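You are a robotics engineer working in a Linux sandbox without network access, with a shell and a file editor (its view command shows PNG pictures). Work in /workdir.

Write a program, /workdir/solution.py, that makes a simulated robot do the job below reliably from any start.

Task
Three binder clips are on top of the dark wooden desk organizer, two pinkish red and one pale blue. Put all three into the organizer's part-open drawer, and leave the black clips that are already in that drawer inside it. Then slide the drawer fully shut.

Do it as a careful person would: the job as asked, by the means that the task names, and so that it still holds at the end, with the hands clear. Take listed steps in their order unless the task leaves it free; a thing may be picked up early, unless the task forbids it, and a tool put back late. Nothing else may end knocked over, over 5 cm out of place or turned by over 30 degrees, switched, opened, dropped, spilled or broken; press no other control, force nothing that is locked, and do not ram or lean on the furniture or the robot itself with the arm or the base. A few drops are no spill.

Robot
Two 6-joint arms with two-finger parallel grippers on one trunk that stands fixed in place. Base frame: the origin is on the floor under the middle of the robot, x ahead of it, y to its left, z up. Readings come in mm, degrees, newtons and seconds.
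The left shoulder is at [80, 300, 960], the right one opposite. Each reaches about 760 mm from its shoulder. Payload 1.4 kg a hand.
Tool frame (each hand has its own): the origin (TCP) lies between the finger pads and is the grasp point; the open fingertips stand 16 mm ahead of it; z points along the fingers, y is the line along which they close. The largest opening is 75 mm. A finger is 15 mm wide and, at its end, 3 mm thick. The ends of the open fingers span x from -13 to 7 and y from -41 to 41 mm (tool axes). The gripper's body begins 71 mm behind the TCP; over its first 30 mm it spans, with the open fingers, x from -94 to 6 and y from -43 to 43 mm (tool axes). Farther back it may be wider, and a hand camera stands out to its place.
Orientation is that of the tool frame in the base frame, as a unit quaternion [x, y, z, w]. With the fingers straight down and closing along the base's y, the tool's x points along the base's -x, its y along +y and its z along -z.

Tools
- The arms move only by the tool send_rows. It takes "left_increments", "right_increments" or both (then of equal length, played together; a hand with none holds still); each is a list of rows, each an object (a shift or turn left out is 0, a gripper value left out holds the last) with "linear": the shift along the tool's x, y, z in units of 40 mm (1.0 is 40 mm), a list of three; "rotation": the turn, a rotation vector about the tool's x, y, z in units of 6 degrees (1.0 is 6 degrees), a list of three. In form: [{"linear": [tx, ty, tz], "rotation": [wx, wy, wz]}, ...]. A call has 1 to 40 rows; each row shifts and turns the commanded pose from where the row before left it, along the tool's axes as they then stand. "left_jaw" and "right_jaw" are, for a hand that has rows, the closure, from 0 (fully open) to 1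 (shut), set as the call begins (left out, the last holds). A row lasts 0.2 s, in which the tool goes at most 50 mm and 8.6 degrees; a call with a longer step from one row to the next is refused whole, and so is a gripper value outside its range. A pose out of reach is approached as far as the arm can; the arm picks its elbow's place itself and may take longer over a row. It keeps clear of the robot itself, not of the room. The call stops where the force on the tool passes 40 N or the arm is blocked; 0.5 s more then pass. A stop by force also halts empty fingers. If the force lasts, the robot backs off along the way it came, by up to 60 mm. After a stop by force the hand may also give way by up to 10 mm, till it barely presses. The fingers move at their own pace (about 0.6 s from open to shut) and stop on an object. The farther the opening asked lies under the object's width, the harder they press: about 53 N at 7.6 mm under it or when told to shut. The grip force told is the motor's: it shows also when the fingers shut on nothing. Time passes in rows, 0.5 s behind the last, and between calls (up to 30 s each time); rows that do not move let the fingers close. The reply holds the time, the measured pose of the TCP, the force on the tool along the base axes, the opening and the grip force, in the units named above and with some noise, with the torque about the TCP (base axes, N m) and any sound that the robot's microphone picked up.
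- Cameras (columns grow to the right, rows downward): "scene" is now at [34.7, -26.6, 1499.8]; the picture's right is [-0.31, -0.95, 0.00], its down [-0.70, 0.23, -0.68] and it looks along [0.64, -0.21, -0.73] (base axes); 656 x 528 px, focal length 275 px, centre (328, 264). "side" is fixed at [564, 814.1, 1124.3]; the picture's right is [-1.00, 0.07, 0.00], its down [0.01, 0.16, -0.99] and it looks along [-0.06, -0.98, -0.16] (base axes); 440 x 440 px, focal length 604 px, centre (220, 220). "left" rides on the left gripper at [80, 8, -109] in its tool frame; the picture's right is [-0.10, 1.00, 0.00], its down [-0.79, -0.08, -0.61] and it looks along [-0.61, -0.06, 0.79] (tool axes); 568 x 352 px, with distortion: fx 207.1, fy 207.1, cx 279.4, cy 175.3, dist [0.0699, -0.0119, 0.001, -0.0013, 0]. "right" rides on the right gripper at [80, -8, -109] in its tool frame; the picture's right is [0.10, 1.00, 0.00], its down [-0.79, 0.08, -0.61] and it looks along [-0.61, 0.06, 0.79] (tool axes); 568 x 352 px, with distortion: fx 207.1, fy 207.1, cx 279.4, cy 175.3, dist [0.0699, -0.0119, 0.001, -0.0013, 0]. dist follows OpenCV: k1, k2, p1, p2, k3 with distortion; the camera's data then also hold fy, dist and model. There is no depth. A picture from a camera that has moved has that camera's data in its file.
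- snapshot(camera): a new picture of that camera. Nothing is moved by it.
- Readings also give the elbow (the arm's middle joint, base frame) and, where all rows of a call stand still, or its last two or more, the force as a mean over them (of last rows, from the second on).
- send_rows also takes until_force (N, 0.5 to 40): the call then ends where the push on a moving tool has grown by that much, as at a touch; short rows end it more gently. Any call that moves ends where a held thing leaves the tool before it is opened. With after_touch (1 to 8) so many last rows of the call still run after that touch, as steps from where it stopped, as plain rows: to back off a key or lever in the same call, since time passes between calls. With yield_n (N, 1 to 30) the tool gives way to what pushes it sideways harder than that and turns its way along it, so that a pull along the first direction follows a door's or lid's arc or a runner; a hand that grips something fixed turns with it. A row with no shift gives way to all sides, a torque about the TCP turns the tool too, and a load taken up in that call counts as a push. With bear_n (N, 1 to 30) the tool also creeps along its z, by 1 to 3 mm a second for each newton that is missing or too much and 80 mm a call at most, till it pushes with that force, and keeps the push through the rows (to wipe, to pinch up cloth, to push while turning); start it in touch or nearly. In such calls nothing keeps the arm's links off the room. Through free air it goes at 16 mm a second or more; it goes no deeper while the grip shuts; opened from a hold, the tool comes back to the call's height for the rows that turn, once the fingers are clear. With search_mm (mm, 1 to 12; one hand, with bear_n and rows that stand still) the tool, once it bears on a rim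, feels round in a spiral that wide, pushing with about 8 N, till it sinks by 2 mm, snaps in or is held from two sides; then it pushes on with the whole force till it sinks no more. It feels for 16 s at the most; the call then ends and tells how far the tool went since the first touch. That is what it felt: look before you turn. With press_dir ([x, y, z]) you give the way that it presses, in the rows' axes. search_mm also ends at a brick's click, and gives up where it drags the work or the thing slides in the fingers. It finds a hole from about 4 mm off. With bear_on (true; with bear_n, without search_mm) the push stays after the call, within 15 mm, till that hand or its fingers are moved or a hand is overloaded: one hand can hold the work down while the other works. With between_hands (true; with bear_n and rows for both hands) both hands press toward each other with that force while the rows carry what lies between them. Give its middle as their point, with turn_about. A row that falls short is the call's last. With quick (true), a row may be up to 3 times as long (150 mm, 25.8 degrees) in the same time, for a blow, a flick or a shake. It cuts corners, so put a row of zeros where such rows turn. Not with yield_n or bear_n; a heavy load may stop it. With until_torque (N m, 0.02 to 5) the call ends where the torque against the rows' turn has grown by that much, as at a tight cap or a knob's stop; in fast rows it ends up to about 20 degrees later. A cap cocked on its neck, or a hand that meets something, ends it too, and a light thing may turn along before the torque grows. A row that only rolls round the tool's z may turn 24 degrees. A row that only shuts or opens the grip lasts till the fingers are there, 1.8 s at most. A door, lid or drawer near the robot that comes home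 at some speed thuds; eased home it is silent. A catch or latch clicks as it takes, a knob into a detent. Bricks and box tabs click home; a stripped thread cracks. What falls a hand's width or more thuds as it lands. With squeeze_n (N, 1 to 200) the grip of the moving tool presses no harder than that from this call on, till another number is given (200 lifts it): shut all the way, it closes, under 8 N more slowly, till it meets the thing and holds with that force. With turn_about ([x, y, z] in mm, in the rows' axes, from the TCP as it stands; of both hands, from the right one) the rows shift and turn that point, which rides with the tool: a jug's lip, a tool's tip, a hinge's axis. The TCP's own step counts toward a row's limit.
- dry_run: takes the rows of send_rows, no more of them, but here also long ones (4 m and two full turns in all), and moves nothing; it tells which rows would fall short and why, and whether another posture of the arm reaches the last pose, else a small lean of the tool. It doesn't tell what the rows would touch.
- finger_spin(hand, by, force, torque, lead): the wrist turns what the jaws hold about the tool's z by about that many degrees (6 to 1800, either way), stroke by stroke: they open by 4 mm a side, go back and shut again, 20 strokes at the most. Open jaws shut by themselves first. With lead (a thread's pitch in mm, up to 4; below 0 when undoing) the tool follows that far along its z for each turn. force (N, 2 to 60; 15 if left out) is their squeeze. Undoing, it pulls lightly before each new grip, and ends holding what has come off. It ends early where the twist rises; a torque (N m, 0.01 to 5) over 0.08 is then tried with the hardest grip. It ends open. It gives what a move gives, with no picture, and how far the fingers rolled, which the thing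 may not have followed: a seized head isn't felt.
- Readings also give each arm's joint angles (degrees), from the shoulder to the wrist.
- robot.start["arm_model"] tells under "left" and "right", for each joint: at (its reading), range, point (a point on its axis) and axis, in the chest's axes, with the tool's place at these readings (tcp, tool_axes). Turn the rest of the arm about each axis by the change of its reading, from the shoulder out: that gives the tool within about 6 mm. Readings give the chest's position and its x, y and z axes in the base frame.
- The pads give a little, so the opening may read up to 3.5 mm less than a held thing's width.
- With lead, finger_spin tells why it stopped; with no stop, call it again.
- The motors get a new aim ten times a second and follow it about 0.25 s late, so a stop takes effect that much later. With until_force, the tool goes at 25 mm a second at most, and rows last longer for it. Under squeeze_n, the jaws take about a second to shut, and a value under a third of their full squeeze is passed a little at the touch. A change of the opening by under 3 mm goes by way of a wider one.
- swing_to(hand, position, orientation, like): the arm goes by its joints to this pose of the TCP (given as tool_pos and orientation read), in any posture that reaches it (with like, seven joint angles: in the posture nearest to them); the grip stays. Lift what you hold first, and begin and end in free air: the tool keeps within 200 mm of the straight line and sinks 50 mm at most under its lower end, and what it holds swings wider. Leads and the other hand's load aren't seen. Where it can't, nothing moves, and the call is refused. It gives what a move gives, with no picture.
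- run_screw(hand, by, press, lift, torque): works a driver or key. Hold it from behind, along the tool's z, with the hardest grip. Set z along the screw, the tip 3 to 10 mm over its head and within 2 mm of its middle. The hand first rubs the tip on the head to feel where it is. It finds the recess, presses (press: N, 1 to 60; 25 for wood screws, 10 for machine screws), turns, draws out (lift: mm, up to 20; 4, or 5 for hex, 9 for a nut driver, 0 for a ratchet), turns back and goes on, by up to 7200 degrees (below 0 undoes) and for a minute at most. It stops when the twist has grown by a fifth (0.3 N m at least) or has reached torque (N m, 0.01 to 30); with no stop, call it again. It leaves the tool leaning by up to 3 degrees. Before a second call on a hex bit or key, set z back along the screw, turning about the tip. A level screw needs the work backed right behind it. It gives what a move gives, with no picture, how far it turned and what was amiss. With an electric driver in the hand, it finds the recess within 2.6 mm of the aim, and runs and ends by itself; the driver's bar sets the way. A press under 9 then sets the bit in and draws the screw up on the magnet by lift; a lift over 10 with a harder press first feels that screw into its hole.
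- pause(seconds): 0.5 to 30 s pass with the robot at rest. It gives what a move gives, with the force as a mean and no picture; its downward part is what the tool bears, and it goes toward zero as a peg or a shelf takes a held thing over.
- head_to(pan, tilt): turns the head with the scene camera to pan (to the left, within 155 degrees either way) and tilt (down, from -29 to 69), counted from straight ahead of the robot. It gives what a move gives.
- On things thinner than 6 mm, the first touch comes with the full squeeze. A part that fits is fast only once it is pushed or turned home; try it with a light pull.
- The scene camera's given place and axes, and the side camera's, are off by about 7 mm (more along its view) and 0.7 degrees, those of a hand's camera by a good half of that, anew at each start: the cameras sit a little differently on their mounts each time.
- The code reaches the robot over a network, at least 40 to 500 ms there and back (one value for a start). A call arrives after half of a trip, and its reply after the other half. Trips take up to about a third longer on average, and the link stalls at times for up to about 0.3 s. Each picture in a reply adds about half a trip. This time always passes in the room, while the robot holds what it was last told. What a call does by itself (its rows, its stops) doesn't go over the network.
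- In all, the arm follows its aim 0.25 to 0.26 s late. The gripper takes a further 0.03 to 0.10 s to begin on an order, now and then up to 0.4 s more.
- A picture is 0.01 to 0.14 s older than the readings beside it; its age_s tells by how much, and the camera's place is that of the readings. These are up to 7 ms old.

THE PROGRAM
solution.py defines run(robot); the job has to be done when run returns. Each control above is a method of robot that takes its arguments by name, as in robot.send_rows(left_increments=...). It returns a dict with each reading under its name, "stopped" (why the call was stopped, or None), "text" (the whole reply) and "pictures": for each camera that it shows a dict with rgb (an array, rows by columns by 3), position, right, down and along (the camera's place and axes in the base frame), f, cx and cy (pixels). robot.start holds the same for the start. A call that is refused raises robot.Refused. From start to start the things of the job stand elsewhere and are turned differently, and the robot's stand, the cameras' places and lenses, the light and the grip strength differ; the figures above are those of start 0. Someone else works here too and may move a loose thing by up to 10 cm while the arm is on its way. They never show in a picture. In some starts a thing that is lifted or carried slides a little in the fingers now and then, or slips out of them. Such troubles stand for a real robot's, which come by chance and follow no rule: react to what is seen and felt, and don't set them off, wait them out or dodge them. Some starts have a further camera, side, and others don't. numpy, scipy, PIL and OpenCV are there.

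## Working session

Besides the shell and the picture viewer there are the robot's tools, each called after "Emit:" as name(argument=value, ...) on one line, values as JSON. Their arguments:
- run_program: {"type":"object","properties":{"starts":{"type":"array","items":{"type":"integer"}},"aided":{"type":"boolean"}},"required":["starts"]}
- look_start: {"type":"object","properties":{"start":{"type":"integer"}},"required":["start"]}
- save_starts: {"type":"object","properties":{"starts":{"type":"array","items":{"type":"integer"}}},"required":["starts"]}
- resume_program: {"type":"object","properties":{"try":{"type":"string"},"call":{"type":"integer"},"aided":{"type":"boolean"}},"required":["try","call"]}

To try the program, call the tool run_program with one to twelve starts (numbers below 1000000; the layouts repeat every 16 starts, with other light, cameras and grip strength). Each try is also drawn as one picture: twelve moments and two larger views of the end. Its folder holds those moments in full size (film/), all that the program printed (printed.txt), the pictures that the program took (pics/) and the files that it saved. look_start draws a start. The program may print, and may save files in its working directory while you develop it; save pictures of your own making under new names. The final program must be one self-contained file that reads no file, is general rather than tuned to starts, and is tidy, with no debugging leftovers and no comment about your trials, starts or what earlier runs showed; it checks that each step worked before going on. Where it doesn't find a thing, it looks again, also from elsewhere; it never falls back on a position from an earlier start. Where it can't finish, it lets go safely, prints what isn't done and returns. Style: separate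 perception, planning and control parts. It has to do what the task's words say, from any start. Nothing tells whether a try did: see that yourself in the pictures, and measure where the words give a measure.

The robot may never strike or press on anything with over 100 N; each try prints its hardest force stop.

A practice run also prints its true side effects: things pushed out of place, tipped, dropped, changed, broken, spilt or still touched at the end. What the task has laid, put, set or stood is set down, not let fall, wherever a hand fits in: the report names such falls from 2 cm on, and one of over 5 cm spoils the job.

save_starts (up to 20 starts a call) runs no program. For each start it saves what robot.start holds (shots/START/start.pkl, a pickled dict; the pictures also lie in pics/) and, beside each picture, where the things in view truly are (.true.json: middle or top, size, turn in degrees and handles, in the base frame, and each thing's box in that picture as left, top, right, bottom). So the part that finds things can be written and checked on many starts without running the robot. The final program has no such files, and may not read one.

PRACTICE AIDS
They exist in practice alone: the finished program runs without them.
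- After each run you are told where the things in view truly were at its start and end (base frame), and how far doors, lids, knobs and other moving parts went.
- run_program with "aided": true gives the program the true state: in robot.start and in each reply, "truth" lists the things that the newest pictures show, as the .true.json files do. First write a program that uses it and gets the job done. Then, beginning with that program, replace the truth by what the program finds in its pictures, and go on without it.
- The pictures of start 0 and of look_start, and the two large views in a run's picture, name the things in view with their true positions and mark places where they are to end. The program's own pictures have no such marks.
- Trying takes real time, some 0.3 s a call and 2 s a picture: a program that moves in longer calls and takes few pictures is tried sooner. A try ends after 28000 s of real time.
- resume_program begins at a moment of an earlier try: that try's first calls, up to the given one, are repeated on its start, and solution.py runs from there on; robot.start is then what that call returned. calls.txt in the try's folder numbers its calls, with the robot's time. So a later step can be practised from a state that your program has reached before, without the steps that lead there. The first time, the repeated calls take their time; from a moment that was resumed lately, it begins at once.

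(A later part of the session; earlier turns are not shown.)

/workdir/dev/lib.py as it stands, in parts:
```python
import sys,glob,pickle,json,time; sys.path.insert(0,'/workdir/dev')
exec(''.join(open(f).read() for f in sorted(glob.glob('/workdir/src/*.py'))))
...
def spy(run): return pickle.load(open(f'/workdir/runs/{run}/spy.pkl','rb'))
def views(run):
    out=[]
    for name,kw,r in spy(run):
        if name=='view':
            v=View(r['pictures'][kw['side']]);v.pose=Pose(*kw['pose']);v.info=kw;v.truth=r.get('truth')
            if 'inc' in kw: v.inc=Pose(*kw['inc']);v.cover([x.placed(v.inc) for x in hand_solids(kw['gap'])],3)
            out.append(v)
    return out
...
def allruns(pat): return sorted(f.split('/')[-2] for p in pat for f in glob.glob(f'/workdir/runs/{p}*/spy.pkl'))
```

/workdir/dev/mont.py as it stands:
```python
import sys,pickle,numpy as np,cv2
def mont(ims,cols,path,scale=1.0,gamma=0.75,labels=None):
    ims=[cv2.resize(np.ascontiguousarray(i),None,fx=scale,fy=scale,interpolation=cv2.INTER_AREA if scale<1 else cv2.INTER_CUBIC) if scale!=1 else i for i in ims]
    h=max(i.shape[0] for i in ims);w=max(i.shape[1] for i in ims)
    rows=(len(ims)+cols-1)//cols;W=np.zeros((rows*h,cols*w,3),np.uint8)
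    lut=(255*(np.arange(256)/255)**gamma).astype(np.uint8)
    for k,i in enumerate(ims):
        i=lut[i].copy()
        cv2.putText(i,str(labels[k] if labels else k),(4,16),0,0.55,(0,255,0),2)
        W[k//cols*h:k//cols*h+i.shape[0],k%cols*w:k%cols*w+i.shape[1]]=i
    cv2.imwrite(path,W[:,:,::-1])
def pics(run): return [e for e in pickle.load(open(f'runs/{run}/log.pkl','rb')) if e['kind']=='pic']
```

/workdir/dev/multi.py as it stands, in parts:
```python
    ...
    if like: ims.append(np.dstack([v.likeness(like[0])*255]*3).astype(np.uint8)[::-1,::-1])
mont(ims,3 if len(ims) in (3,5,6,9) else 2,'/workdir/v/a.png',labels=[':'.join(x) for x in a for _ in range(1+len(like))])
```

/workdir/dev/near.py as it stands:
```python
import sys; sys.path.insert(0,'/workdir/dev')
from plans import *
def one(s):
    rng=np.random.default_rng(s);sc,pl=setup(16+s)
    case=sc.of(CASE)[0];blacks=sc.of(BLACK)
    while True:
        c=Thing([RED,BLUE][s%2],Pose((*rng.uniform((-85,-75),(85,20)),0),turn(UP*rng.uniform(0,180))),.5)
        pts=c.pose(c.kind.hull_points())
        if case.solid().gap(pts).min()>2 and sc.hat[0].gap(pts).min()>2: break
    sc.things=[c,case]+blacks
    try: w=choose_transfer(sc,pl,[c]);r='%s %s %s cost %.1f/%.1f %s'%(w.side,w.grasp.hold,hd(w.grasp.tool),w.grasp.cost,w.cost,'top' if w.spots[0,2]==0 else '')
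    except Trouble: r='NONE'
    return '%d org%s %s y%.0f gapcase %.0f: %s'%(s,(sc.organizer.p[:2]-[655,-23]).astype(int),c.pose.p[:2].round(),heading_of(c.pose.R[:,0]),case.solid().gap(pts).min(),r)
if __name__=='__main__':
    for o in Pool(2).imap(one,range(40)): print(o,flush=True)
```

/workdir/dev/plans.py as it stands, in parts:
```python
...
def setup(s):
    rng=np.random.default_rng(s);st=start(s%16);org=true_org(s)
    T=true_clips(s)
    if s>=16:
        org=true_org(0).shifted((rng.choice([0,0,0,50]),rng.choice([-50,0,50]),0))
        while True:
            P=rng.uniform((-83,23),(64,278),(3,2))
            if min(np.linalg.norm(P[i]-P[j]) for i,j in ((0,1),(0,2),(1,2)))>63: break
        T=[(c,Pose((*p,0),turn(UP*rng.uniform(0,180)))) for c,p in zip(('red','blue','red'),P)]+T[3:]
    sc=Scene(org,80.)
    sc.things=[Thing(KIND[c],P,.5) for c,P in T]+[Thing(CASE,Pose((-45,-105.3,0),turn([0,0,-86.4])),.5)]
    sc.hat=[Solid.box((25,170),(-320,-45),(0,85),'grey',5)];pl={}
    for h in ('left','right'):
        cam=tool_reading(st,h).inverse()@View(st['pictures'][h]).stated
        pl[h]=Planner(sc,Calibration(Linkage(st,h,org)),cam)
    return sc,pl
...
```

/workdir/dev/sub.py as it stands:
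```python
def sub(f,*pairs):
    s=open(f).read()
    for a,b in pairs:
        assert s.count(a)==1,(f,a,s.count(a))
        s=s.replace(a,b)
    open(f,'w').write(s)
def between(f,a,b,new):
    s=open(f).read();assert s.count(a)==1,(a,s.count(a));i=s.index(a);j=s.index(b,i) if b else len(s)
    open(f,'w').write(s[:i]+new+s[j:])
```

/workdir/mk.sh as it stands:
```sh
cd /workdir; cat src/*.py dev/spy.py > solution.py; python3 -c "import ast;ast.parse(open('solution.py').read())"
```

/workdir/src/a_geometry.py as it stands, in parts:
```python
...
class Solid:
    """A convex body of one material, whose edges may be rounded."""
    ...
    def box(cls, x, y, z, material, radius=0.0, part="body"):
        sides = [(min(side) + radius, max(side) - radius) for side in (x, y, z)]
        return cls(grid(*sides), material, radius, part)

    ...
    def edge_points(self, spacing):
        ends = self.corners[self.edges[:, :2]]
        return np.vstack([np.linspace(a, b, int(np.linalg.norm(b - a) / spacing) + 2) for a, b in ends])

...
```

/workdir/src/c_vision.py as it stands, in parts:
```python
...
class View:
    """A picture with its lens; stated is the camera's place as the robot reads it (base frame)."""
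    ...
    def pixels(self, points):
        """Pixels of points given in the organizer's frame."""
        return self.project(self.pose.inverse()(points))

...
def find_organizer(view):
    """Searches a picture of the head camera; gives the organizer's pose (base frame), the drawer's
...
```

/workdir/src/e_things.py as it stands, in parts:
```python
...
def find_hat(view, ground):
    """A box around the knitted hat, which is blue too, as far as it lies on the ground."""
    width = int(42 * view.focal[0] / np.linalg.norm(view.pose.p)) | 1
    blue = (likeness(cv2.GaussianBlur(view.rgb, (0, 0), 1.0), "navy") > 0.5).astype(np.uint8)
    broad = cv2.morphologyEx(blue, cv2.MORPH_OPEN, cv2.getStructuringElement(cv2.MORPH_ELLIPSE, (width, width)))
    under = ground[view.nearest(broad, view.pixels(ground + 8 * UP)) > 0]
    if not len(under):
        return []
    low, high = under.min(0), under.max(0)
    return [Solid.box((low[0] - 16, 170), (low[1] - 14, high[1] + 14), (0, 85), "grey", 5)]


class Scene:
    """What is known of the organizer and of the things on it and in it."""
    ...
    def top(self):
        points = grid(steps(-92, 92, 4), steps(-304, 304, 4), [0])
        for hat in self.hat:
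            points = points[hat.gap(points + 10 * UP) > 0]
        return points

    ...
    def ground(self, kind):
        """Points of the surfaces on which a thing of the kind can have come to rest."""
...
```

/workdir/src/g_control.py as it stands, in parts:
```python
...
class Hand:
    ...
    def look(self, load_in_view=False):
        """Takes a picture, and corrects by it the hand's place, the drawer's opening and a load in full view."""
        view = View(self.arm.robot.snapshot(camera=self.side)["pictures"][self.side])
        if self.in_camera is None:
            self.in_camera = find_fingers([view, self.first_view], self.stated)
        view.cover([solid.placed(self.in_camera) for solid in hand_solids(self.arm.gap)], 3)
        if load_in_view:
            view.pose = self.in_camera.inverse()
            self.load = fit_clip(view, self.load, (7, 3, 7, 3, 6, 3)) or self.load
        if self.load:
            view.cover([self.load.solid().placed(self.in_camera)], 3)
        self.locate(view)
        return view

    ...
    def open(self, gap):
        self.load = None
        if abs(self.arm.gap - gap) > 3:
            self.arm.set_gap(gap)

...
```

```bash
cd /workdir && python3 - <<'E'
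exec(open('dev/sub.py').read())
sub('src/e_things.py',
("""    \"\"\"A box around the knitted hat, which is blue too, as far as it lies on the ground.\"\"\"""",
 """    \"\"\"A block around the knitted hat, which is blue too, as far as it lies on the ground.\"\"\""""),
("""    low, high = under.min(0), under.max(0)
    return [Solid.box((low[0] - 16, 170), (low[1] - 14, high[1] + 14), (0, 85), "grey", 5)]
""","""    x, y = under[:, 0], under[:, 1]
    front, back, margin = x.min() - 11, 165, 13
    outline = []
    for side in (-1, 1):
        end, chamfer = (side * y).max() + 9, (side * y - x).max() + margin
        outline += [(front, side * (front + chamfer)), (end - chamfer, side * end), (back, side * end)]
    return [Solid([(*corner, z) for corner in outline for z in (5, 80)], "grey", 5)]
"""))
E
cat > /tmp/hat3.py <<'E'
import sys; sys.path.insert(0,'/workdir/dev')
from lib import *
for run in allruns(['014']):
    L=spy(run);pic=[r for n,k,r in L if n=='snapshot' and k['camera']=='scene'][-1]['pictures']['scene']
    v=View(pic);o,op,s=find_organizer(v);sc=Scene(o,op);h=find_hat(v,sc.top())[0];print(run,h.corners[::2,:2].round().astype(int).tolist())
    if run.endswith('88'): H=h
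V=views('014_start88');ims=[]
for k in (0,2,15,16):
    v=V[k];sc=1.3;im=cv2.resize(v.rgb.astype(np.uint8),None,fx=sc,fy=sc,interpolation=cv2.INTER_CUBIC)
    for a in v.pixels(H.edge_points(5)): cv2.circle(im,tuple(((a+.5)*sc).astype(int)),1,(0,255,0),-1)
    ims.append(im[::-1,::-1])
mont(ims,2,'/workdir/v/a.png',labels=list('0123'))
E
python3 /tmp/hat3.py
```

```text
014_start65 [[29, -274], [68, -313], [165, -313], [29, -102], [84, -47], [165, -47]]
014_start67 [[25, -266], [72, -313], [165, -313], [25, -106], [84, -47], [165, -47]]
014_start71 [[29, -266], [76, -313], [165, -313], [29, -102], [80, -51], [165, -51]]
014_start72 [[25, -270], [68, -313], [165, -313], [25, -106], [80, -51], [165, -51]]
014_start75 [[1, -242], [72, -313], [165, -313], [1, -122], [80, -43], [165, -43]]
014_start77 [[21, -266], [68, -313], [165, -313], [21, -110], [84, -47], [165, -47]]
014_start78 [[21, -262], [72, -313], [165, -313], [21, -106], [80, -47], [165, -47]]
014_start83 [[21, -266], [68, -313], [165, -313], [21, -106], [80, -47], [165, -47]]
014_start85 [[29, -270], [72, -313], [165, -313], [29, -102], [80, -51], [165, -51]]
014_start88 [[29, -274], [68, -313], [165, -313], [29, -106], [84, -51], [165, -51]]
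014_start92 [[21, -262], [72, -313], [165, -313], [21, -106], [80, -47], [165, -47]]
014_start93 [[13, -262], [64, -313], [165, -313], [13, -114], [80, -47], [165, -47]]
```

View /workdir/v/a.png

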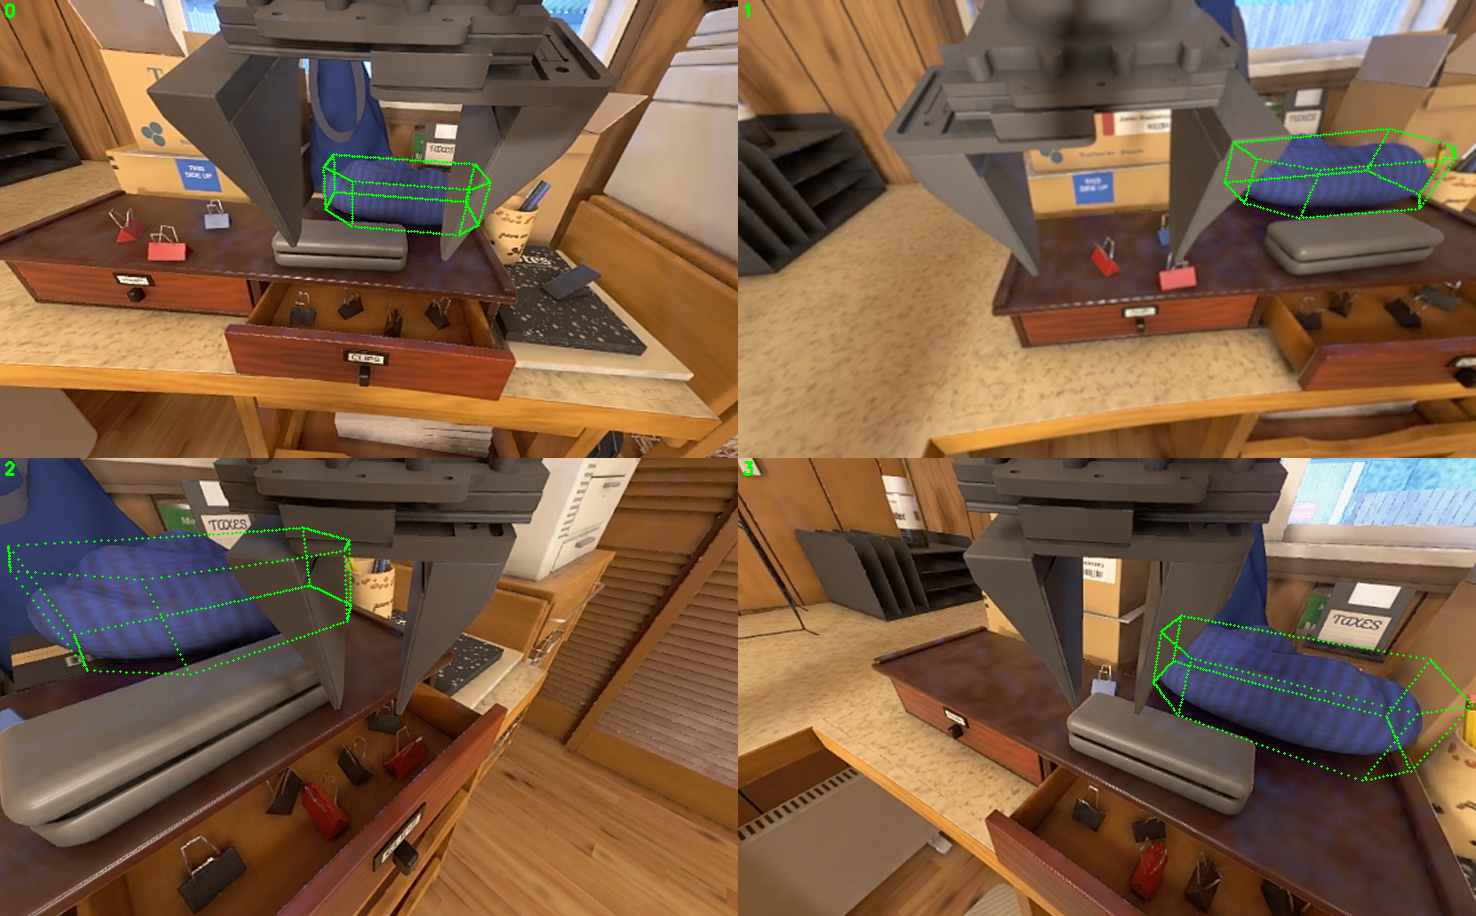

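```bash
cd /workdir && cat dev/det.py; sed -i "s/sc.hat=\[Solid.box((25,170),(-320,-45),(0,85),'grey',5)\]/sc.hat=[HAT]/" dev/plans.py && cat >> dev/lib.py <<'E'
HAT=Solid([(*c,z) for c in [[25,-266],[72,-313],[165,-313],[25,-106],[84,-47],[165,-47]] for z in (5,80)],'grey',5)
E
time python3 dev/near.py | grep -c NONE; python3 dev/near.py | cut -c1-120
```

```text
import sys; sys.path.insert(0,'/workdir/dev')
from lib import *
from multiprocessing import Pool
# detection of coloured clips in the logged views against the truth: false (F) and missed (M)
B0=[(-10,-180.6),(-10,-60.5),(10,-120),(11,-240)]
def hat_of(run,sc):
    hv=[View(r['pictures']['scene']) for nm,kw,r in spy(run) if nm=='snapshot' and kw['camera']=='scene'][0];hv.pose=sc.organizer.inverse()@hv.stated;return find_hat(hv,sc.top())
def one(run):
    O=run_org(run);out=[];n=0;V=views(run);hat=hat_of(run,vscene(V[0]))
    for k,v in enumerate(V):
        sc=vscene(v);sc.untouched=False;sc.hat=hat;sc.things=sc.of(CASE)+[Thing(BLACK,Pose((x-sc.opening,y,-74))) for x,y in B0]
        if sc.opening<50: continue
        if v.info['load']: c,p,R=v.info['load'];v.cover([Thing(KIND[c],Pose(p,R)).solid().placed(v.inc)],3)
        T=[t for t in tclips(v,O) if min(np.hypot(t[0][0]+sc.opening-x,t[0][1]-y) for x,y in B0)>8 or t[0][2]>-30]
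        for kind in (RED,BLUE):
            F=sc.sightings(v,kind);mine=[t[0] for t in T if (t[1]>36)==(kind is RED)]
            for f in F:
                c=f.pose((0,0,18));n+=1
                if min([np.linalg.norm(c-p) for p in mine],default=99)>20: out.append('%d%s F%s%s d%.0f'%(k,v.info['side'][0],kind.colour[0],c.round().astype(int),f.doubt))
            for p in mine:
                if 5<p[2]<22 and np.linalg.norm(p-v.pose.p)<230 and v.pose.p[2]>70 and unhidden(v,p+grid((-14,14),(-14,14),(-17,0)),sc.furniture()+[c.solid() for c in sc.of(CASE)],3).all() and min([np.linalg.norm(f.pose((0,0,18))-p) for f in F],default=99)>20: out.append('%d%s M%s%s'%(k,v.info['side'][0],kind.colour[0],p.round().astype(int)))
    return '%s n%d '%(run[4:],n)+'; '.join(out)
if __name__=='__main__':
    for o in Pool(2).map(one,allruns(sys.argv[1:])): print(o)
8
0 org[0 0] [ 23. -49.] y7 gapcase 20: right (1, 19.0, 32, 10, 0.8) h7 t50 cost 2.5/3.7 
1 org[ 0 50] [ 2. 15.] y26 gapcase 24: left (0, 16.0, 32, 10, 0.8) h-54 t55 cost 3.1/5.7 
2 org[50  0] [ 27. -22.] y27 gapcase 23: right (1, 19.0, 32, 10, 0.8) h22 t60 cost 8.6/10.4 
3 org[0 0] [ 14. -66.] y78 gapcase 16: right (0, 16.0, 32, 10, 0.8) h-2 t45 cost 8.5/9.1 
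4 org[ 50 -50] [ 75. -26.] y176 gapcase 72: NONE
5 org[ 0 50] [52.  2.] y93 gapcase 62: left (0, 16.0, 32, 10, 0.8) h-12 t58 cost 5.3/7.9 
6 org[50  0] [  6. -42.] y66 gapcase 6: NONE
7 org[ 0 50] [21. 10.] y140 gapcase 40: left (1, 19.0, 32, 10, 0.8) h-35 t55 cost 2.2/4.8 
8 org[  0 -50] [-29.  19.] y57 gapcase 18: right (1, 19.0, 32, 10, 0.8) h57 t45 cost 3.8/4.8 
9 org[  0 -50] [47. -7.] y165 gapcase 49: right (1, 19.0, 32, 10, 0.8) h-5 t58 cost 4.0/5.7 
10 org[50  0] [32.  5.] y77 gapcase 38: right (0, 16.0, 32, 10, 0.8) h12 t65 cost 24.8/27.1 
11 org[ 0 50] [ 21. -40.] y92 gapcase 28: right (0, 16.0, 32, 10, 0.8) h7 t52 cost 5.3/6.8 
12 org[ 0 50] [-42.  15.] y34 gapcase 18: left (0, 16.0, 32, 10, 0.8) h-56 t48 cost 1.4/3.6 
13 org[ 50 -50] [62.  6.] y146 gapcase 68: NONE
14 org[  0 -50] [ 61. -14.] y99 gapcase 70: right (0, 16.0, 32, 10, 0.8) h-11 t60 cost 13.9/15.8 
15 org[ 0 50] [33.  3.] y62 gapcase 38: left (0, 16.0, 32, 10, 0.8) h-33 t58 cost 3.1/5.8 
16 org[ 50 -50] [ 11. -34.] y17 gapcase 8: right (1, 19.0, 32, 10, 0.8) h12 t50 cost 15.8/17.0 
17 org[50  0] [-71.  20.] y150 gapcase 26: right (1, 19.0, 32, 10, 0.8) h-15 t62 cost 4.8/6.5 
18 org[  0 -50] [-71.  17.] y102 gapcase 20: left (1, 19.0, 30, 5, 0.0) h-68 t53 cost 1.8/7.3 top
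19 org[0 0] [-14.  13.] y49 gapcase 16: right (1, 19.0, 32, 10, 0.8) h44 t45 cost 4.6/5.3 
20 org[  0 -50] [-68.  19.] y125 gapcase 20: left (1, 19.0, 30, 5, 0.0) h-55 t48 cost 0.7/6.6 top
21 org[ 0 50] [ 48. -17.] y128 gapcase 50: left (1, 19.0, 32, 10, 0.8) h-32 t58 cost 7.9/10.3 
22 org[0 0] [ 26. -31.] y178 gapcase 23: right (1, 19.0, 32, 10, 0.8) h3 t53 cost 2.9/4.1 
23 org[50  0] [ 33. -14.] y23 gapcase 35: right (1, 19.0, 32, 10, 0.8) h8 t65 cost 11.0/13.1 
24 org[ 0 50] [  1. -21.] y103 gapcase 10: NONE
25 org[ 0 50] [83. -0.] y22 gapcase 88: NONE
26 org[ 0 50] [36.  2.] y99 gapcase 48: left (0, 16.0, 32, 10, 0.8) h4 t60 cost 3.7/6.4 
27 org[0 0] [ 34. -45.] y22 gapcase 33: right (1, 19.0, 32, 10, 0.8) h7 t55 cost 5.6/7.0 
28 org[  0 -50] [60.  9.] y138 gapcase 68: NONE
29 org[50  0] [-45.  -0.] y111 gapcase 4: left (1, 19.0, 32, 10, 0.8) h-59 t60 cost 11.6/18.5 top
30 org[ 0 50] [16. -1.] y156 gapcase 23: left (1, 19.0, 32, 10, 0.8) h-34 t55 cost 4.0/6.5 
31 org[ 0 50] [ 35. -55.] y76 gapcase 37: left (0, 16.0, 32, 10, 0.8) h-24 t58 cost 11.5/14.1 
32 org[0 0] [ 79. -11.] y149 gapcase 76: NONE
33 org[0 0] [ 44. -23.] y36 gapcase 43: right (1, 19.0, 32, 10, 0.8) h16 t55 cost 5.9/7.2 
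34 org[50 50] [-84.   8.] y44 gapcase 16: left (0, 16.0, 32, 10, 0.8) h-46 t45 cost 1.2/5.8 
35 org[ 0 50] [-8. 11.] y146 gapcase 23: left (1, 19.0, 32, 10, 0.8) h-29 t48 cost 3.3/5.5 
36 org[50  0] [6. 8.] y44 gapcase 19: right (1, 19.0, 32, 10, 0.8) h29 t58 cost 11.9/13.6 
37 org[ 50 -50] [ 35. -12.] y12 gapcase 39: right (1, 19.0, 32, 10, 0.8) h12 t60 cost 5.0/6.4 
38 org[  0 -50] [23. 14.] y7 gapcase 32: right (1, 19.0, 32, 10, 0.8) h12 t53 cost 2.0/3.5 
39 org[50 50] [28. -2.] y119 gapcase 41: NONE
real	2m30.324s
user	4m32.592s
sys	0m13.476s
```

```bash
cd /workdir && time python3 dev/det.py 014 | cut -c1-260
```

```text
start65 n34 
start67 n27 
start71 n29 
start72 n22 
start75 n27 
start77 n24 
start78 n22 4r Fr[-39 268  18] d10
start83 n23 5r Fb[-63 -40  56] d11
start85 n37 
start88 n30 
start92 n32 
start93 n22 
real	5m40.273s
user	10m45.642s
sys	0m3.380s
```

```bash
cd /workdir && sh mk.sh && grep -c "truth" src/*.py
```

```text
src/a_geometry.py:0
src/b_models.py:0
src/b_zlinkage.py:0
src/c_vision.py:0
src/d_sight.py:0
src/e_things.py:0
src/f_planning.py:0
src/g_control.py:0
src/h_job.py:0
```

Emit:
run_program(starts=[204,206,200,201,202,203,205,207,208,209,212,213], aided=false)

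```text
start 204: the program ran to its end; ended at 374 s after 81 calls; force stops 0; side effects: none; picture: runs/016_start204/film.png
truly, at the start (base frame, mm): binder clip middle [578.0, 182.0, 858.0], turned -102.0 degrees; clip drawer top [568.0, -171.0, 766.0], turned -92.0 degrees; binder clip middle [615.0, 74.0, 858.0], turned 77.0 degrees; binder clip middle [608.0, 7.0, 858.0], turned -50.0 degrees; clip drawer middle [539.0, -170.0, 782.0], slid to 80.0 (shut 0.0, open 110.0); glasses case lid middle [607.0, -127.0, 870.0], turned to -0.0 degrees (shut 0.0, open 100.0); glasses case middle [607.0, -127.0, 850.0], turned -88.0 degrees; binder clip middle [563.0, -81.0, 784.0], turned -90.0 degrees; binder clip middle [560.0, -201.0, 784.0], turned -10.0 degrees; binder clip middle [582.0, -141.0, 784.0], turned -50.0 degrees; binder clip middle [579.0, -261.0, 784.0], turned 30.0 degrees; stamp drawer middle [627.0, 128.0, 782.0], slid to 0.0 (shut 0.0, open 110.0)
truly, at the end (base frame, mm): binder clip middle [615.0, -76.0, 784.0], turned -91.0 degrees; clip drawer top [648.0, -173.0, 766.0], turned -91.0 degrees; binder clip middle [628.0, -121.0, 784.0], turned 73.0 degrees; binder clip middle [613.0, -265.0, 784.0], turned -92.0 degrees; clip drawer middle [619.0, -172.0, 782.0], slid to 0.0 (shut 0.0, open 110.0); staple remover middle [641.0, -457.0, 800.0], turned -160.0 degrees
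truly, parts that move: clip drawer slides from 0 (shut) to 110 (open) mm: 80 at the start, -0 to 80 on the way, 0 at the end; glasses case lid turns from 0 (shut) to 100 (open) degrees: -0 at the start, -0 to -0 on the way, -0 at the end; stamp drawer slides from 0 (shut) to 110 (open) mm: 0 at the start, 0 to 0 on the way, 0 at the end; writing board slides from 0 (shut) to 300 (open) mm: 0 at the start, 0 to 0 on the way, 0 at the end
Done: the three clips are in the drawer and it is shut.

start 206: the program ran to its end; ended at 365 s after 82 calls; force stops 0; side effects: none; picture: runs/016_start206/film.png
truly, at the start (base frame, mm): binder clip middle [659.0, 269.0, 858.0], turned 80.0 degrees; clip drawer top [618.0, -121.0, 766.0], turned -92.0 degrees; binder clip middle [635.0, 180.0, 858.0], turned -107.0 degrees; binder clip middle [651.0, 70.0, 858.0], turned -2.0 degrees; clip drawer middle [589.0, -120.0, 782.0], slid to 80.0 (shut 0.0, open 110.0); binder clip middle [629.0, -211.0, 784.0], turned 30.0 degrees; binder clip middle [610.0, -151.0, 784.0], turned -10.0 degrees; staple remover middle [691.0, -407.0, 800.0], turned -160.0 degrees; binder clip middle [632.0, -91.0, 784.0], turned -50.0 degrees; glasses case lid middle [657.0, -77.0, 870.0], turned to -0.0 degrees (shut 0.0, open 100.0); composition book middle [715.0, -375.0, 770.0], turned -91.0 degrees; glasses case middle [657.0, -77.0, 850.0], turned -88.0 degrees; spiral notebook middle [710.0, -392.0, 756.0], turned -88.0 degrees; binder clip middle [613.0, -31.0, 784.0], turned -90.0 degrees; pen middle [781.0, -358.0, 849.0], turned -107.0 degrees; pencil middle [786.0, -325.0, 853.0], turned -83.0 degrees
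truly, at the end (base frame, mm): binder clip middle [665.0, -24.0, 784.0], turned 88.0 degrees; clip drawer top [698.0, -123.0, 766.0], turned -91.0 degrees; binder clip middle [678.0, -73.0, 784.0], turned -100.0 degrees; binder clip middle [669.0, -196.0, 784.0], turned -1.0 degrees; clip drawer middle [669.0, -122.0, 782.0], slid to 0.0 (shut 0.0, open 110.0)
truly, parts that move: clip drawer slides from 0 (shut) to 110 (open) mm: 80 at the start, -0 to 80 on the way, 0 at the end; glasses case lid turns from 0 (shut) to 100 (open) degrees: -0 at the start, -0 to -0 on the way, -0 at the end; stamp drawer slides from 0 (shut) to 110 (open) mm: 0 at the start, 0 to 0 on the way, 0 at the end; writing board slides from 0 (shut) to 300 (open) mm: 0 at the start, 0 to 0 on the way, 0 at the end; berry box wall-side flap turns from -88 (shut) to 175 (open) degrees: 22 at the start, 22 to 22 on the way, 22 at the end
Done: the three clips are in the drawer and it is shut.

start 200: the program ran to its end; ended at 375 s after 75 calls; force stops 0; side effects: none; picture: runs/016_start200/film.png
truly, at the start (base frame, mm): binder clip middle [626.0, 115.0, 858.0], turned 26.0 degrees; clip drawer top [568.0, -221.0, 766.0], turned -92.0 degrees; binder clip middle [667.0, 21.0, 858.0], turned -74.0 degrees; binder clip middle [585.0, 34.0, 858.0], turned -85.0 degrees; clip drawer middle [539.0, -220.0, 782.0], slid to 80.0 (shut 0.0, open 110.0); glasses case lid middle [607.0, -177.0, 870.0], turned to -0.0 degrees (shut 0.0, open 100.0); glasses case middle [607.0, -177.0, 850.0], turned -88.0 degrees; binder clip middle [560.0, -251.0, 784.0], turned -10.0 degrees; binder clip middle [563.0, -131.0, 784.0], turned -90.0 degrees; binder clip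 middle [582.0, -191.0, 784.0], turned -50.0 degrees; binder clip middle [579.0, -311.0, 784.0], turned 30.0 degrees
truly, at the end (base frame, mm): binder clip middle [617.0, -208.0, 784.0], turned -2.0 degrees; binder clip middle [596.0, -161.0, 784.0], turned -89.0 degrees; binder clip middle [609.0, -320.0, 784.0], turned -92.0 degrees; clip drawer middle [619.0, -222.0, 782.0], slid to 0.0 (shut 0.0, open 110.0); glasses case lid middle [607.0, -177.0, 870.0], turned to -0.0 degrees (shut 0.0, open 100.0); glasses case middle [607.0, -177.0, 850.0], turned -88.0 degrees; staple remover middle [641.0, -507.0, 800.0], turned -160.0 degrees
truly, parts that move: clip drawer slides from 0 (shut) to 110 (open) mm: 80 at the start, -0 to 80 on the way, 0 at the end; glasses case lid turns from 0 (shut) to 100 (open) degrees: -0 at the start, -0 to -0 on the way, -0 at the end; stamp drawer slides from 0 (shut) to 110 (open) mm: 0 at the start, 0 to 0 on the way, 0 at the end; writing board slides from 0 (shut) to 300 (open) mm: 0 at the start, 0 to 0 on the way, 0 at the end
Done: the three clips are in the drawer and it is shut.

start 201: the program ran to its end; ended at 369 s after 81 calls; force stops 0; side effects: none; picture: runs/016_start201/film.png
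truly, at the start (base frame, mm): binder clip middle [718.0, 168.0, 858.0], turned -109.0 degrees; clip drawer top [568.0, -171.0, 766.0], turned -92.0 degrees; binder clip middle [705.0, 80.0, 858.0], turned -49.0 degrees; binder clip middle [623.0, 13.0, 858.0], turned 121.0 degrees; clip drawer middle [539.0, -170.0, 782.0], slid to 80.0 (shut 0.0, open 110.0); glasses case lid middle [607.0, -127.0, 870.0], turned to -0.0 degrees (shut 0.0, open 100.0); glasses case middle [607.0, -127.0, 850.0], turned -88.0 degrees; binder clip middle [563.0, -81.0, 784.0], turned -90.0 degrees; binder clip middle [560.0, -201.0, 784.0], turned -10.0 degrees; binder clip middle [582.0, -141.0, 784.0], turned -50.0 degrees; binder clip middle [579.0, -261.0, 784.0], turned 30.0 degrees; stamp drawer middle [627.0, 128.0, 782.0], slid to 0.0 (shut 0.0, open 110.0)
truly, at the end (base frame, mm): binder clip middle [623.0, -125.0, 784.0], turned -98.0 degrees; binder clip middle [610.0, -66.0, 784.0], turned 12.0 degrees; binder clip middle [618.0, -240.0, 784.0], turned 88.0 degrees; clip drawer middle [619.0, -172.0, 782.0], slid to 0.0 (shut 0.0, open 110.0); staple remover middle [641.0, -457.0, 800.0], turned -160.0 degrees
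truly, parts that move: clip drawer slides from 0 (shut) to 110 (open) mm: 80 at the start, -0 to 80.8 on the way, 0 at the end; glasses case lid turns from 0 (shut) to 100 (open) degrees: -0 at the start, -0 to -0 on the way, -0 at the end; stamp drawer slides from 0 (shut) to 110 (open) mm: 0 at the start, 0 to 0 on the way, 0 at the end; berry box wall-side flap turns from -88 (shut) to 175 (open) degrees: 22 at the start, 22 to 22 on the way, 22 at the end; writing board slides from 0 (shut) to 300 (open) mm: 0 at the start, 0 to 0 on the way, 0 at the end
Done: the three clips are in the drawer and it is shut.

start 202: the program ran to its end; ended at 510 s after 110 calls; force stops 0; side effects: none; picture: runs/016_start202/film.png
truly, at the start (base frame, mm): binder clip middle [718.0, 227.0, 858.0], turned -158.0 degrees; clip drawer top [568.0, -171.0, 766.0], turned -92.0 degrees; binder clip middle [648.0, 231.0, 858.0], turned 178.0 degrees; binder clip middle [695.0, 84.0, 858.0], turned -28.0 degrees; clip drawer middle [539.0, -170.0, 782.0], slid to 80.0 (shut 0.0, open 110.0); binder clip middle [579.0, -261.0, 784.0], turned 30.0 degrees; binder clip middle [560.0, -201.0, 784.0], turned -10.0 degrees; binder clip middle [582.0, -141.0, 784.0], turned -50.0 degrees; glasses case lid middle [607.0, -127.0, 870.0], turned to -0.0 degrees (shut 0.0, open 100.0); glasses case middle [607.0, -127.0, 850.0], turned -88.0 degrees; binder clip middle [563.0, -81.0, 784.0], turned -90.0 degrees; stamp drawer middle [627.0, 128.0, 782.0], slid to 0.0 (shut 0.0, open 110.0); composition book middle [665.0, -425.0, 770.0], turned -91.0 degrees; spiral notebook middle [660.0, -442.0, 756.0], turned -88.0 degrees; pencil middle [736.0, -375.0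, 853.0], turned -83.0 degrees; pencil cup middle [735.0, -392.0, 829.0], turned -90.0 degrees
truly, at the end (base frame, mm): binder clip middle [626.0, -116.0, 784.0], turned 164.0 degrees; clip drawer top [648.0, -173.0, 766.0], turned -91.0 degrees; binder clip middle [618.0, -263.0, 784.0], turned 89.0 degrees; binder clip middle [617.0, -159.0, 784.0], turned -2.0 degrees; clip drawer middle [619.0, -172.0, 782.0], slid to 0.0 (shut 0.0, open 110.0); staple remover middle [641.0, -457.0, 800.0], turned -160.0 degrees; glasses case lid middle [607.0, -127.0, 870.0], turned to -0.0 degrees (shut 0.0, open 100.0)
truly, parts that move: clip drawer slides from 0 (shut) to 110 (open) mm: 80 at the start, -0 to 80.3 on the way, 0 at the end; glasses case lid turns from 0 (shut) to 100 (open) degrees: -0 at the start, -0 to -0 on the way, -0 at the end; stamp drawer slides from 0 (shut) to 110 (open) mm: 0 at the start, 0 to 0 on the way, 0 at the end; berry box wall-side flap turns from -88 (shut) to 175 (open) degrees: 22 at the start, 22 to 22 on the way, 22 at the end; writing board slides from 0 (shut) to 300 (open) mm: 0 at the start, 0 to 0 on the way, 0 at the end; berry box rear flap turns from -88 (shut) to 175 (open) degrees: -0 at the start, -0 to -0 on the way, -0 at the end
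Done: the three clips are in the drawer and it is shut.

start 203: the program ran to its end; ended at 428 s after 99 calls; force stops 0; side effects: none; picture: runs/016_start203/film.png
truly, at the start (base frame, mm): binder clip middle [708.0, 230.0, 858.0], turned 92.0 degrees; clip drawer top [568.0, -121.0, 766.0], turned -92.0 degrees; binder clip middle [667.0, 281.0, 858.0], turned -95.0 degrees; binder clip middle [672.0, 124.0, 858.0], turned -47.0 degrees; clip drawer middle [539.0, -120.0, 782.0], slid to 80.0 (shut 0.0, open 110.0); glasses case lid middle [607.0, -77.0, 870.0], turned to -0.0 degrees (shut 0.0, open 100.0); binder clip middle [560.0, -151.0, 784.0], turned -10.0 degrees; glasses case middle [607.0, -77.0, 850.0], turned -88.0 degrees; binder clip middle [563.0, -31.0, 784.0], turned -90.0 degrees; binder clip middle [582.0, -91.0, 784.0], turned -50.0 degrees; binder clip middle [579.0, -211.0, 784.0], turned 30.0 degrees
truly, at the end (base frame, mm): binder clip middle [599.0, -23.0, 784.0], turned 85.0 degrees; binder clip middle [609.0, -71.0, 784.0], turned -87.0 degrees; binder clip middle [624.0, -115.0, 784.0], turned -4.0 degrees; clip drawer middle [619.0, -122.0, 782.0], slid to 0.0 (shut 0.0, open 110.0); staple remover middle [641.0, -407.0, 800.0], turned -160.0 degrees
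truly, parts that move: clip drawer slides from 0 (shut) to 110 (open) mm: 80 at the start, -0 to 80 on the way, 0 at the end; glasses case lid turns from 0 (shut) to 100 (open) degrees: -0 at the start, -0 to -0 on the way, -0 at the end; stamp drawer slides from 0 (shut) to 110 (open) mm: 0 at the start, 0 to 0 on the way, 0 at the end; berry box wall-side flap turns from -88 (shut) to 175 (open) degrees: 22 at the start, 22 to 22 on the way, 22 at the end; writing board slides from 0 (shut) to 300 (open) mm: 0 at the start, 0 to 0 on the way, 0 at the end
Not done, as a clip is nowhere to be seen: 2 of the 3 clips are in the drawer, and it is shut.

start 205: the program ran to its end; ended at 379 s after 77 calls; force stops 0; side effects: none; picture: runs/016_start205/film.png
truly, at the start (base frame, mm): binder clip middle [692.0, 118.0, 858.0], turned -163.0 degrees; clip drawer top [568.0, -171.0, 766.0], turned -92.0 degrees; binder clip middle [591.0, 107.0, 858.0], turned -147.0 degrees; binder clip middle [665.0, 56.0, 858.0], turned 2.0 degrees; clip drawer middle [539.0, -170.0, 782.0], slid to 80.0 (shut 0.0, open 110.0); glasses case lid middle [607.0, -127.0, 870.0], turned to -0.0 degrees (shut 0.0, open 100.0); glasses case middle [607.0, -127.0, 850.0], turned -88.0 degrees; binder clip middle [563.0, -81.0, 784.0], turned -90.0 degrees; binder clip middle [560.0, -201.0, 784.0], turned -10.0 degrees; binder clip middle [582.0, -141.0, 784.0], turned -50.0 degrees; binder clip middle [579.0, -261.0, 784.0], turned 30.0 degrees; stamp drawer middle [627.0, 128.0, 782.0], slid to 0.0 (shut 0.0, open 110.0)
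truly, at the end (base frame, mm): binder clip middle [620.0, -124.0, 784.0], turned 166.0 degrees; clip drawer top [648.0, -173.0, 766.0], turned -92.0 degrees; binder clip middle [608.0, -263.0, 784.0], turned 170.0 degrees; binder clip middle [615.0, -160.0, 784.0], turned -7.0 degrees; clip drawer middle [619.0, -172.0, 782.0], slid to 0.0 (shut 0.0, open 110.0); staple remover middle [641.0, -457.0, 800.0], turned -160.0 degrees; glasses case lid middle [607.0, -127.0, 870.0], turned to -0.0 degrees (shut 0.0, open 100.0)
truly, parts that move: clip drawer slides from 0 (shut) to 110 (open) mm: 80 at the start, -0 to 80 on the way, 0 at the end; glasses case lid turns from 0 (shut) to 100 (open) degrees: -0 at the start, -0 to -0 on the way, -0 at the end; stamp drawer slides from 0 (shut) to 110 (open) mm: 0 at the start, 0 to 0 on the way, 0 at the end; writing board slides from 0 (shut) to 300 (open) mm: 0 at the start, 0 to 0 on the way, 0 at the end
Done: the three clips are in the drawer and it is shut.

start 207: the program ran to its end; ended at 423 s after 103 calls; force stops 0; side effects: none; picture: runs/016_start207/film.png
truly, at the start (base frame, mm): binder clip middle [716.0, 254.0, 858.0], turned 35.0 degrees; clip drawer top [568.0, -121.0, 766.0], turned -92.0 degrees; binder clip middle [590.0, 62.0, 858.0], turned 99.0 degrees; binder clip middle [687.0, 159.0, 858.0], turned 109.0 degrees; clip drawer middle [539.0, -120.0, 782.0], slid to 80.0 (shut 0.0, open 110.0); binder clip middle [579.0, -211.0, 784.0], turned 30.0 degrees; binder clip middle [560.0, -151.0, 784.0], turned -10.0 degrees; staple remover middle [641.0, -407.0, 800.0], turned -160.0 degrees; binder clip middle [582.0, -91.0, 784.0], turned -50.0 degrees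; composition book middle [665.0, -375.0, 770.0], turned -91.0 degrees; spiral notebook middle [660.0, -392.0, 756.0], turned -88.0 degrees; glasses case lid middle [607.0, -77.0, 870.0], turned to -0.0 degrees (shut 0.0, open 100.0); glasses case middle [607.0, -77.0, 850.0], turned -88.0 degrees; binder clip middle [563.0, -31.0, 784.0], turned -90.0 degrees; pen middle [731.0, -358.0, 849.0], turned -107.0 degrees; pencil cup middle [735.0, -342.0, 829.0], turned -90.0 degrees
truly, at the end (base frame, mm): binder clip middle [608.0, -20.0, 784.0], turned 89.0 degrees; clip drawer top [648.0, -123.0, 766.0], turned -91.0 degrees; binder clip middle [605.0, -221.0, 784.0], turned 94.0 degrees; binder clip middle [628.0, -85.0, 784.0], turned 87.0 degrees; clip drawer middle [619.0, -122.0, 782.0], slid to 0.0 (shut 0.0, open 110.0); staple remover middle [641.0, -407.0, 800.0], turned -160.0 degrees
truly, parts that move: clip drawer slides from 0 (shut) to 110 (open) mm: 80 at the start, -0 to 80 on the way, 0 at the end; glasses case lid turns from 0 (shut) to 100 (open) degrees: -0 at the start, -0 to -0 on the way, -0 at the end; stamp drawer slides from 0 (shut) to 110 (open) mm: 0 at the start, 0 to 0 on the way, 0 at the end; berry box wall-side flap turns from -88 (shut) to 175 (open) degrees: 22 at the start, 22 to 22 on the way, 22 at the end; writing board slides from 0 (shut) to 300 (open) mm: 0 at the start, 0 to 0 on the way, 0 at the end; berry box rear flap turns from -88 (shut) to 175 (open) degrees: -0 at the start, -0 to -0 on the way, -0 at the end
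Trying again: the left arm was stopped: stopped in row 4 (left hand): the held thing left the tool; the commanded pose is now the measured one.
Trying again: the clip slipped out of the fingers.
Done: the three clips are in the drawer and it is shut.

start 208: the program ran to its end; ended at 372 s after 78 calls; force stops 0; side effects: none; picture: runs/016_start208/film.png
truly, at the start (base frame, mm): binder clip middle [618.0, 109.0, 858.0], turned -2.0 degrees; clip drawer top [568.0, -171.0, 766.0], turned -92.0 degrees; binder clip middle [673.0, 59.0, 858.0], turned -47.0 degrees; binder clip middle [587.0, 21.0, 858.0], turned -131.0 degrees; clip drawer middle [539.0, -170.0, 782.0], slid to 80.0 (shut 0.0, open 110.0); glasses case lid middle [607.0, -127.0, 870.0], turned to -0.0 degrees (shut 0.0, open 100.0); glasses case middle [607.0, -127.0, 850.0], turned -88.0 degrees; binder clip middle [560.0, -201.0, 784.0], turned -10.0 degrees; binder clip middle [563.0, -81.0, 784.0], turned -90.0 degrees; binder clip middle [582.0, -141.0, 784.0], turned -50.0 degrees; binder clip middle [579.0, -261.0, 784.0], turned 30.0 degrees; stamp drawer middle [627.0, 128.0, 782.0], slid to 0.0 (shut 0.0, open 110.0)
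truly, at the end (base frame, mm): binder clip middle [624.0, -118.0, 784.0], turned -11.0 degrees; clip drawer top [648.0, -173.0, 766.0], turned -92.0 degrees; binder clip middle [604.0, -74.0, 784.0], turned -4.0 degrees; binder clip middle [618.0, -247.0, 784.0], turned 177.0 degrees; clip drawer middle [619.0, -172.0, 782.0], slid to 0.0 (shut 0.0, open 110.0); staple remover middle [641.0, -457.0, 800.0], turned -160.0 degrees
truly, parts that move: clip drawer slides from 0 (shut) to 110 (open) mm: 80 at the start, -0 to 80 on the way, 0 at the end; glasses case lid turns from 0 (shut) to 100 (open) degrees: -0 at the start, -0 to -0 on the way, -0 at the end; stamp drawer slides from 0 (shut) to 110 (open) mm: 0 at the start, 0 to 0 on the way, 0 at the end; writing board slides from 0 (shut) to 300 (open) mm: 0 at the start, 0 to 0 on the way, 0 at the end
Done: the three clips are in the drawer and it is shut.

start 209: the program ran to its end; ended at 401 s after 82 calls; force stops 0; side effects: none; picture: runs/016_start209/film.png
truly, at the start (base frame, mm): binder clip middle [665.0, 184.0, 858.0], turned -140.0 degrees; clip drawer top [568.0, -221.0, 766.0], turned -92.0 degrees; binder clip middle [638.0, -48.0, 858.0], turned -140.0 degrees; binder clip middle [585.0, 52.0, 858.0], turned 166.0 degrees; clip drawer middle [539.0, -220.0, 782.0], slid to 80.0 (shut 0.0, open 110.0); glasses case lid middle [607.0, -177.0, 870.0], turned to -0.0 degrees (shut 0.0, open 100.0); glasses case middle [607.0, -177.0, 850.0], turned -88.0 degrees; binder clip middle [563.0, -131.0, 784.0], turned -90.0 degrees; binder clip middle [560.0, -251.0, 784.0], turned -10.0 degrees; binder clip middle [582.0, -191.0, 784.0], turned -50.0 degrees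; binder clip middle [579.0, -311.0, 784.0], turned 30.0 degrees; desk organizer middle [655.0, -73.0, 798.0], turned -92.0 degrees
truly, at the end (base frame, mm): binder clip middle [614.0, -167.0, 784.0], turned -177.0 degrees; binder clip middle [612.0, -207.0, 784.0], turned -178.0 degrees; binder clip middle [610.0, -298.0, 784.0], turned -179.0 degrees; clip drawer middle [619.0, -222.0, 782.0], slid to 0.0 (shut 0.0, open 110.0); glasses case lid middle [607.0, -177.0, 870.0], turned to -0.0 degrees (shut 0.0, open 100.0); glasses case middle [607.0, -177.0, 850.0], turned -88.0 degrees; staple remover middle [641.0, -507.0, 800.0], turned -160.0 degrees
truly, parts that move: clip drawer slides from 0 (shut) to 110 (open) mm: 80 at the start, -0 to 80 on the way, 0 at the end; glasses case lid turns from 0 (shut) to 100 (open) degrees: -0 at the start, -0 to -0 on the way, -0 at the end; stamp drawer slides from 0 (shut) to 110 (open) mm: 0 at the start, 0 to 0 on the way, 0 at the end; berry box wall-side flap turns from -88 (shut) to 175 (open) degrees: 22 at the start, 22 to 22 on the way, 22 at the end; berry box rear flap turns from -88 (shut) to 175 (open) degrees: -0 at the start, -0 to -0 on the way, -0 at the end; writing board slides from 0 (shut) to 300 (open) mm: 0 at the start, 0 to 0 on the way, 0 at the end
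Trying again: a clip is not where it was seen.
Done: the three clips are in the drawer and it is shut.

start 212: the program ran to its end; ended at 465 s after 108 calls; force stops 0; side effects: none; picture: runs/016_start212/film.png
truly, at the start (base frame, mm): binder clip middle [629.0, 80.0, 858.0], turned -54.0 degrees; clip drawer top [618.0, -171.0, 766.0], turned -92.0 degrees; binder clip middle [745.0, 218.0, 858.0], turned -149.0 degrees; binder clip middle [702.0, 64.0, 858.0], turned -104.0 degrees; clip drawer middle [589.0, -170.0, 782.0], slid to 80.0 (shut 0.0, open 110.0); glasses case lid middle [657.0, -127.0, 870.0], turned to -0.0 degrees (shut 0.0, open 100.0); binder clip middle [610.0, -201.0, 784.0], turned -10.0 degrees; glasses case middle [657.0, -127.0, 850.0], turned -88.0 degrees; binder clip middle [613.0, -81.0, 784.0], turned -90.0 degrees; binder clip middle [632.0, -141.0, 784.0], turned -50.0 degrees; binder clip middle [629.0, -261.0, 784.0], turned 30.0 degrees
truly, at the end (base frame, mm): binder clip middle [653.0, -270.0, 784.0], turned -98.0 degrees; binder clip middle [664.0, -159.0, 784.0], turned 66.0 degrees; binder clip middle [668.0, -73.0, 784.0], turned -93.0 degrees; clip drawer middle [669.0, -172.0, 782.0], slid to 0.0 (shut 0.0, open 110.0)
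truly, parts that move: clip drawer slides from 0 (shut) to 110 (open) mm: 80 at the start, -0 to 80 on the way, 0 at the end; glasses case lid turns from 0 (shut) to 100 (open) degrees: -0 at the start, -0 to -0 on the way, -0 at the end; stamp drawer slides from 0 (shut) to 110 (open) mm: 0 at the start, 0 to 0 on the way, 0 at the end; writing board slides from 0 (shut) to 300 (open) mm: 0 at the start, 0 to 0 on the way, 0 at the end; berry box wall-side flap turns from -88 (shut) to 175 (open) degrees: 22 at the start, 22 to 22 on the way, 22 at the end
Trying again: the fingers missed a clip.
Done: the three clips are in the drawer and it is shut.

start 213: the program ran to its end; ended at 492 s after 113 calls; force stops 0; side effects: none; picture: runs/016_start213/film.png
truly, at the start (base frame, mm): binder clip middle [668.0, 134.0, 858.0], turned -175.0 degrees; clip drawer top [568.0, -221.0, 766.0], turned -92.0 degrees; binder clip middle [583.0, 33.0, 858.0], turned -96.0 degrees; binder clip middle [723.0, 84.0, 858.0], turned 144.0 degrees; clip drawer middle [539.0, -220.0, 782.0], slid to 80.0 (shut 0.0, open 110.0); glasses case lid middle [607.0, -177.0, 870.0], turned to -0.0 degrees (shut 0.0, open 100.0); glasses case middle [607.0, -177.0, 850.0], turned -88.0 degrees; binder clip middle [560.0, -251.0, 784.0], turned -10.0 degrees; binder clip middle [563.0, -131.0, 784.0], turned -90.0 degrees; binder clip middle [582.0, -191.0, 784.0], turned -50.0 degrees; binder clip middle [579.0, -311.0, 784.0], turned 30.0 degrees
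truly, at the end (base frame, mm): binder clip middle [611.0, -299.0, 784.0], turned -179.0 degrees; binder clip middle [610.0, -210.0, 784.0], turned -98.0 degrees; binder clip middle [606.0, -154.0, 784.0], turned 80.0 degrees; clip drawer middle [619.0, -222.0, 782.0], slid to 0.0 (shut 0.0, open 110.0); glasses case lid middle [607.0, -177.0, 870.0], turned to -0.0 degrees (shut 0.0, open 100.0); glasses case middle [607.0, -177.0, 850.0], turned -88.0 degrees; staple remover middle [641.0, -507.0, 800.0], turned -160.0 degrees
truly, parts that move: clip drawer slides from 0 (shut) to 110 (open) mm: 80 at the start, -0 to 80 on the way, 0 at the end; glasses case lid turns from 0 (shut) to 100 (open) degrees: -0 at the start, -0 to -0 on the way, -0 at the end; stamp drawer slides from 0 (shut) to 110 (open) mm: 0 at the start, 0 to 0 on the way, 0 at the end; berry box wall-side flap turns from -88 (shut) to 175 (open) degrees: 22 at the start, 22 to 22 on the way, 22 at the end; writing board slides from 0 (shut) to 300 (open) mm: 0 at the start, 0 to 0 on the way, 0 at the end
Done: the three clips are in the drawer and it is shut.
```

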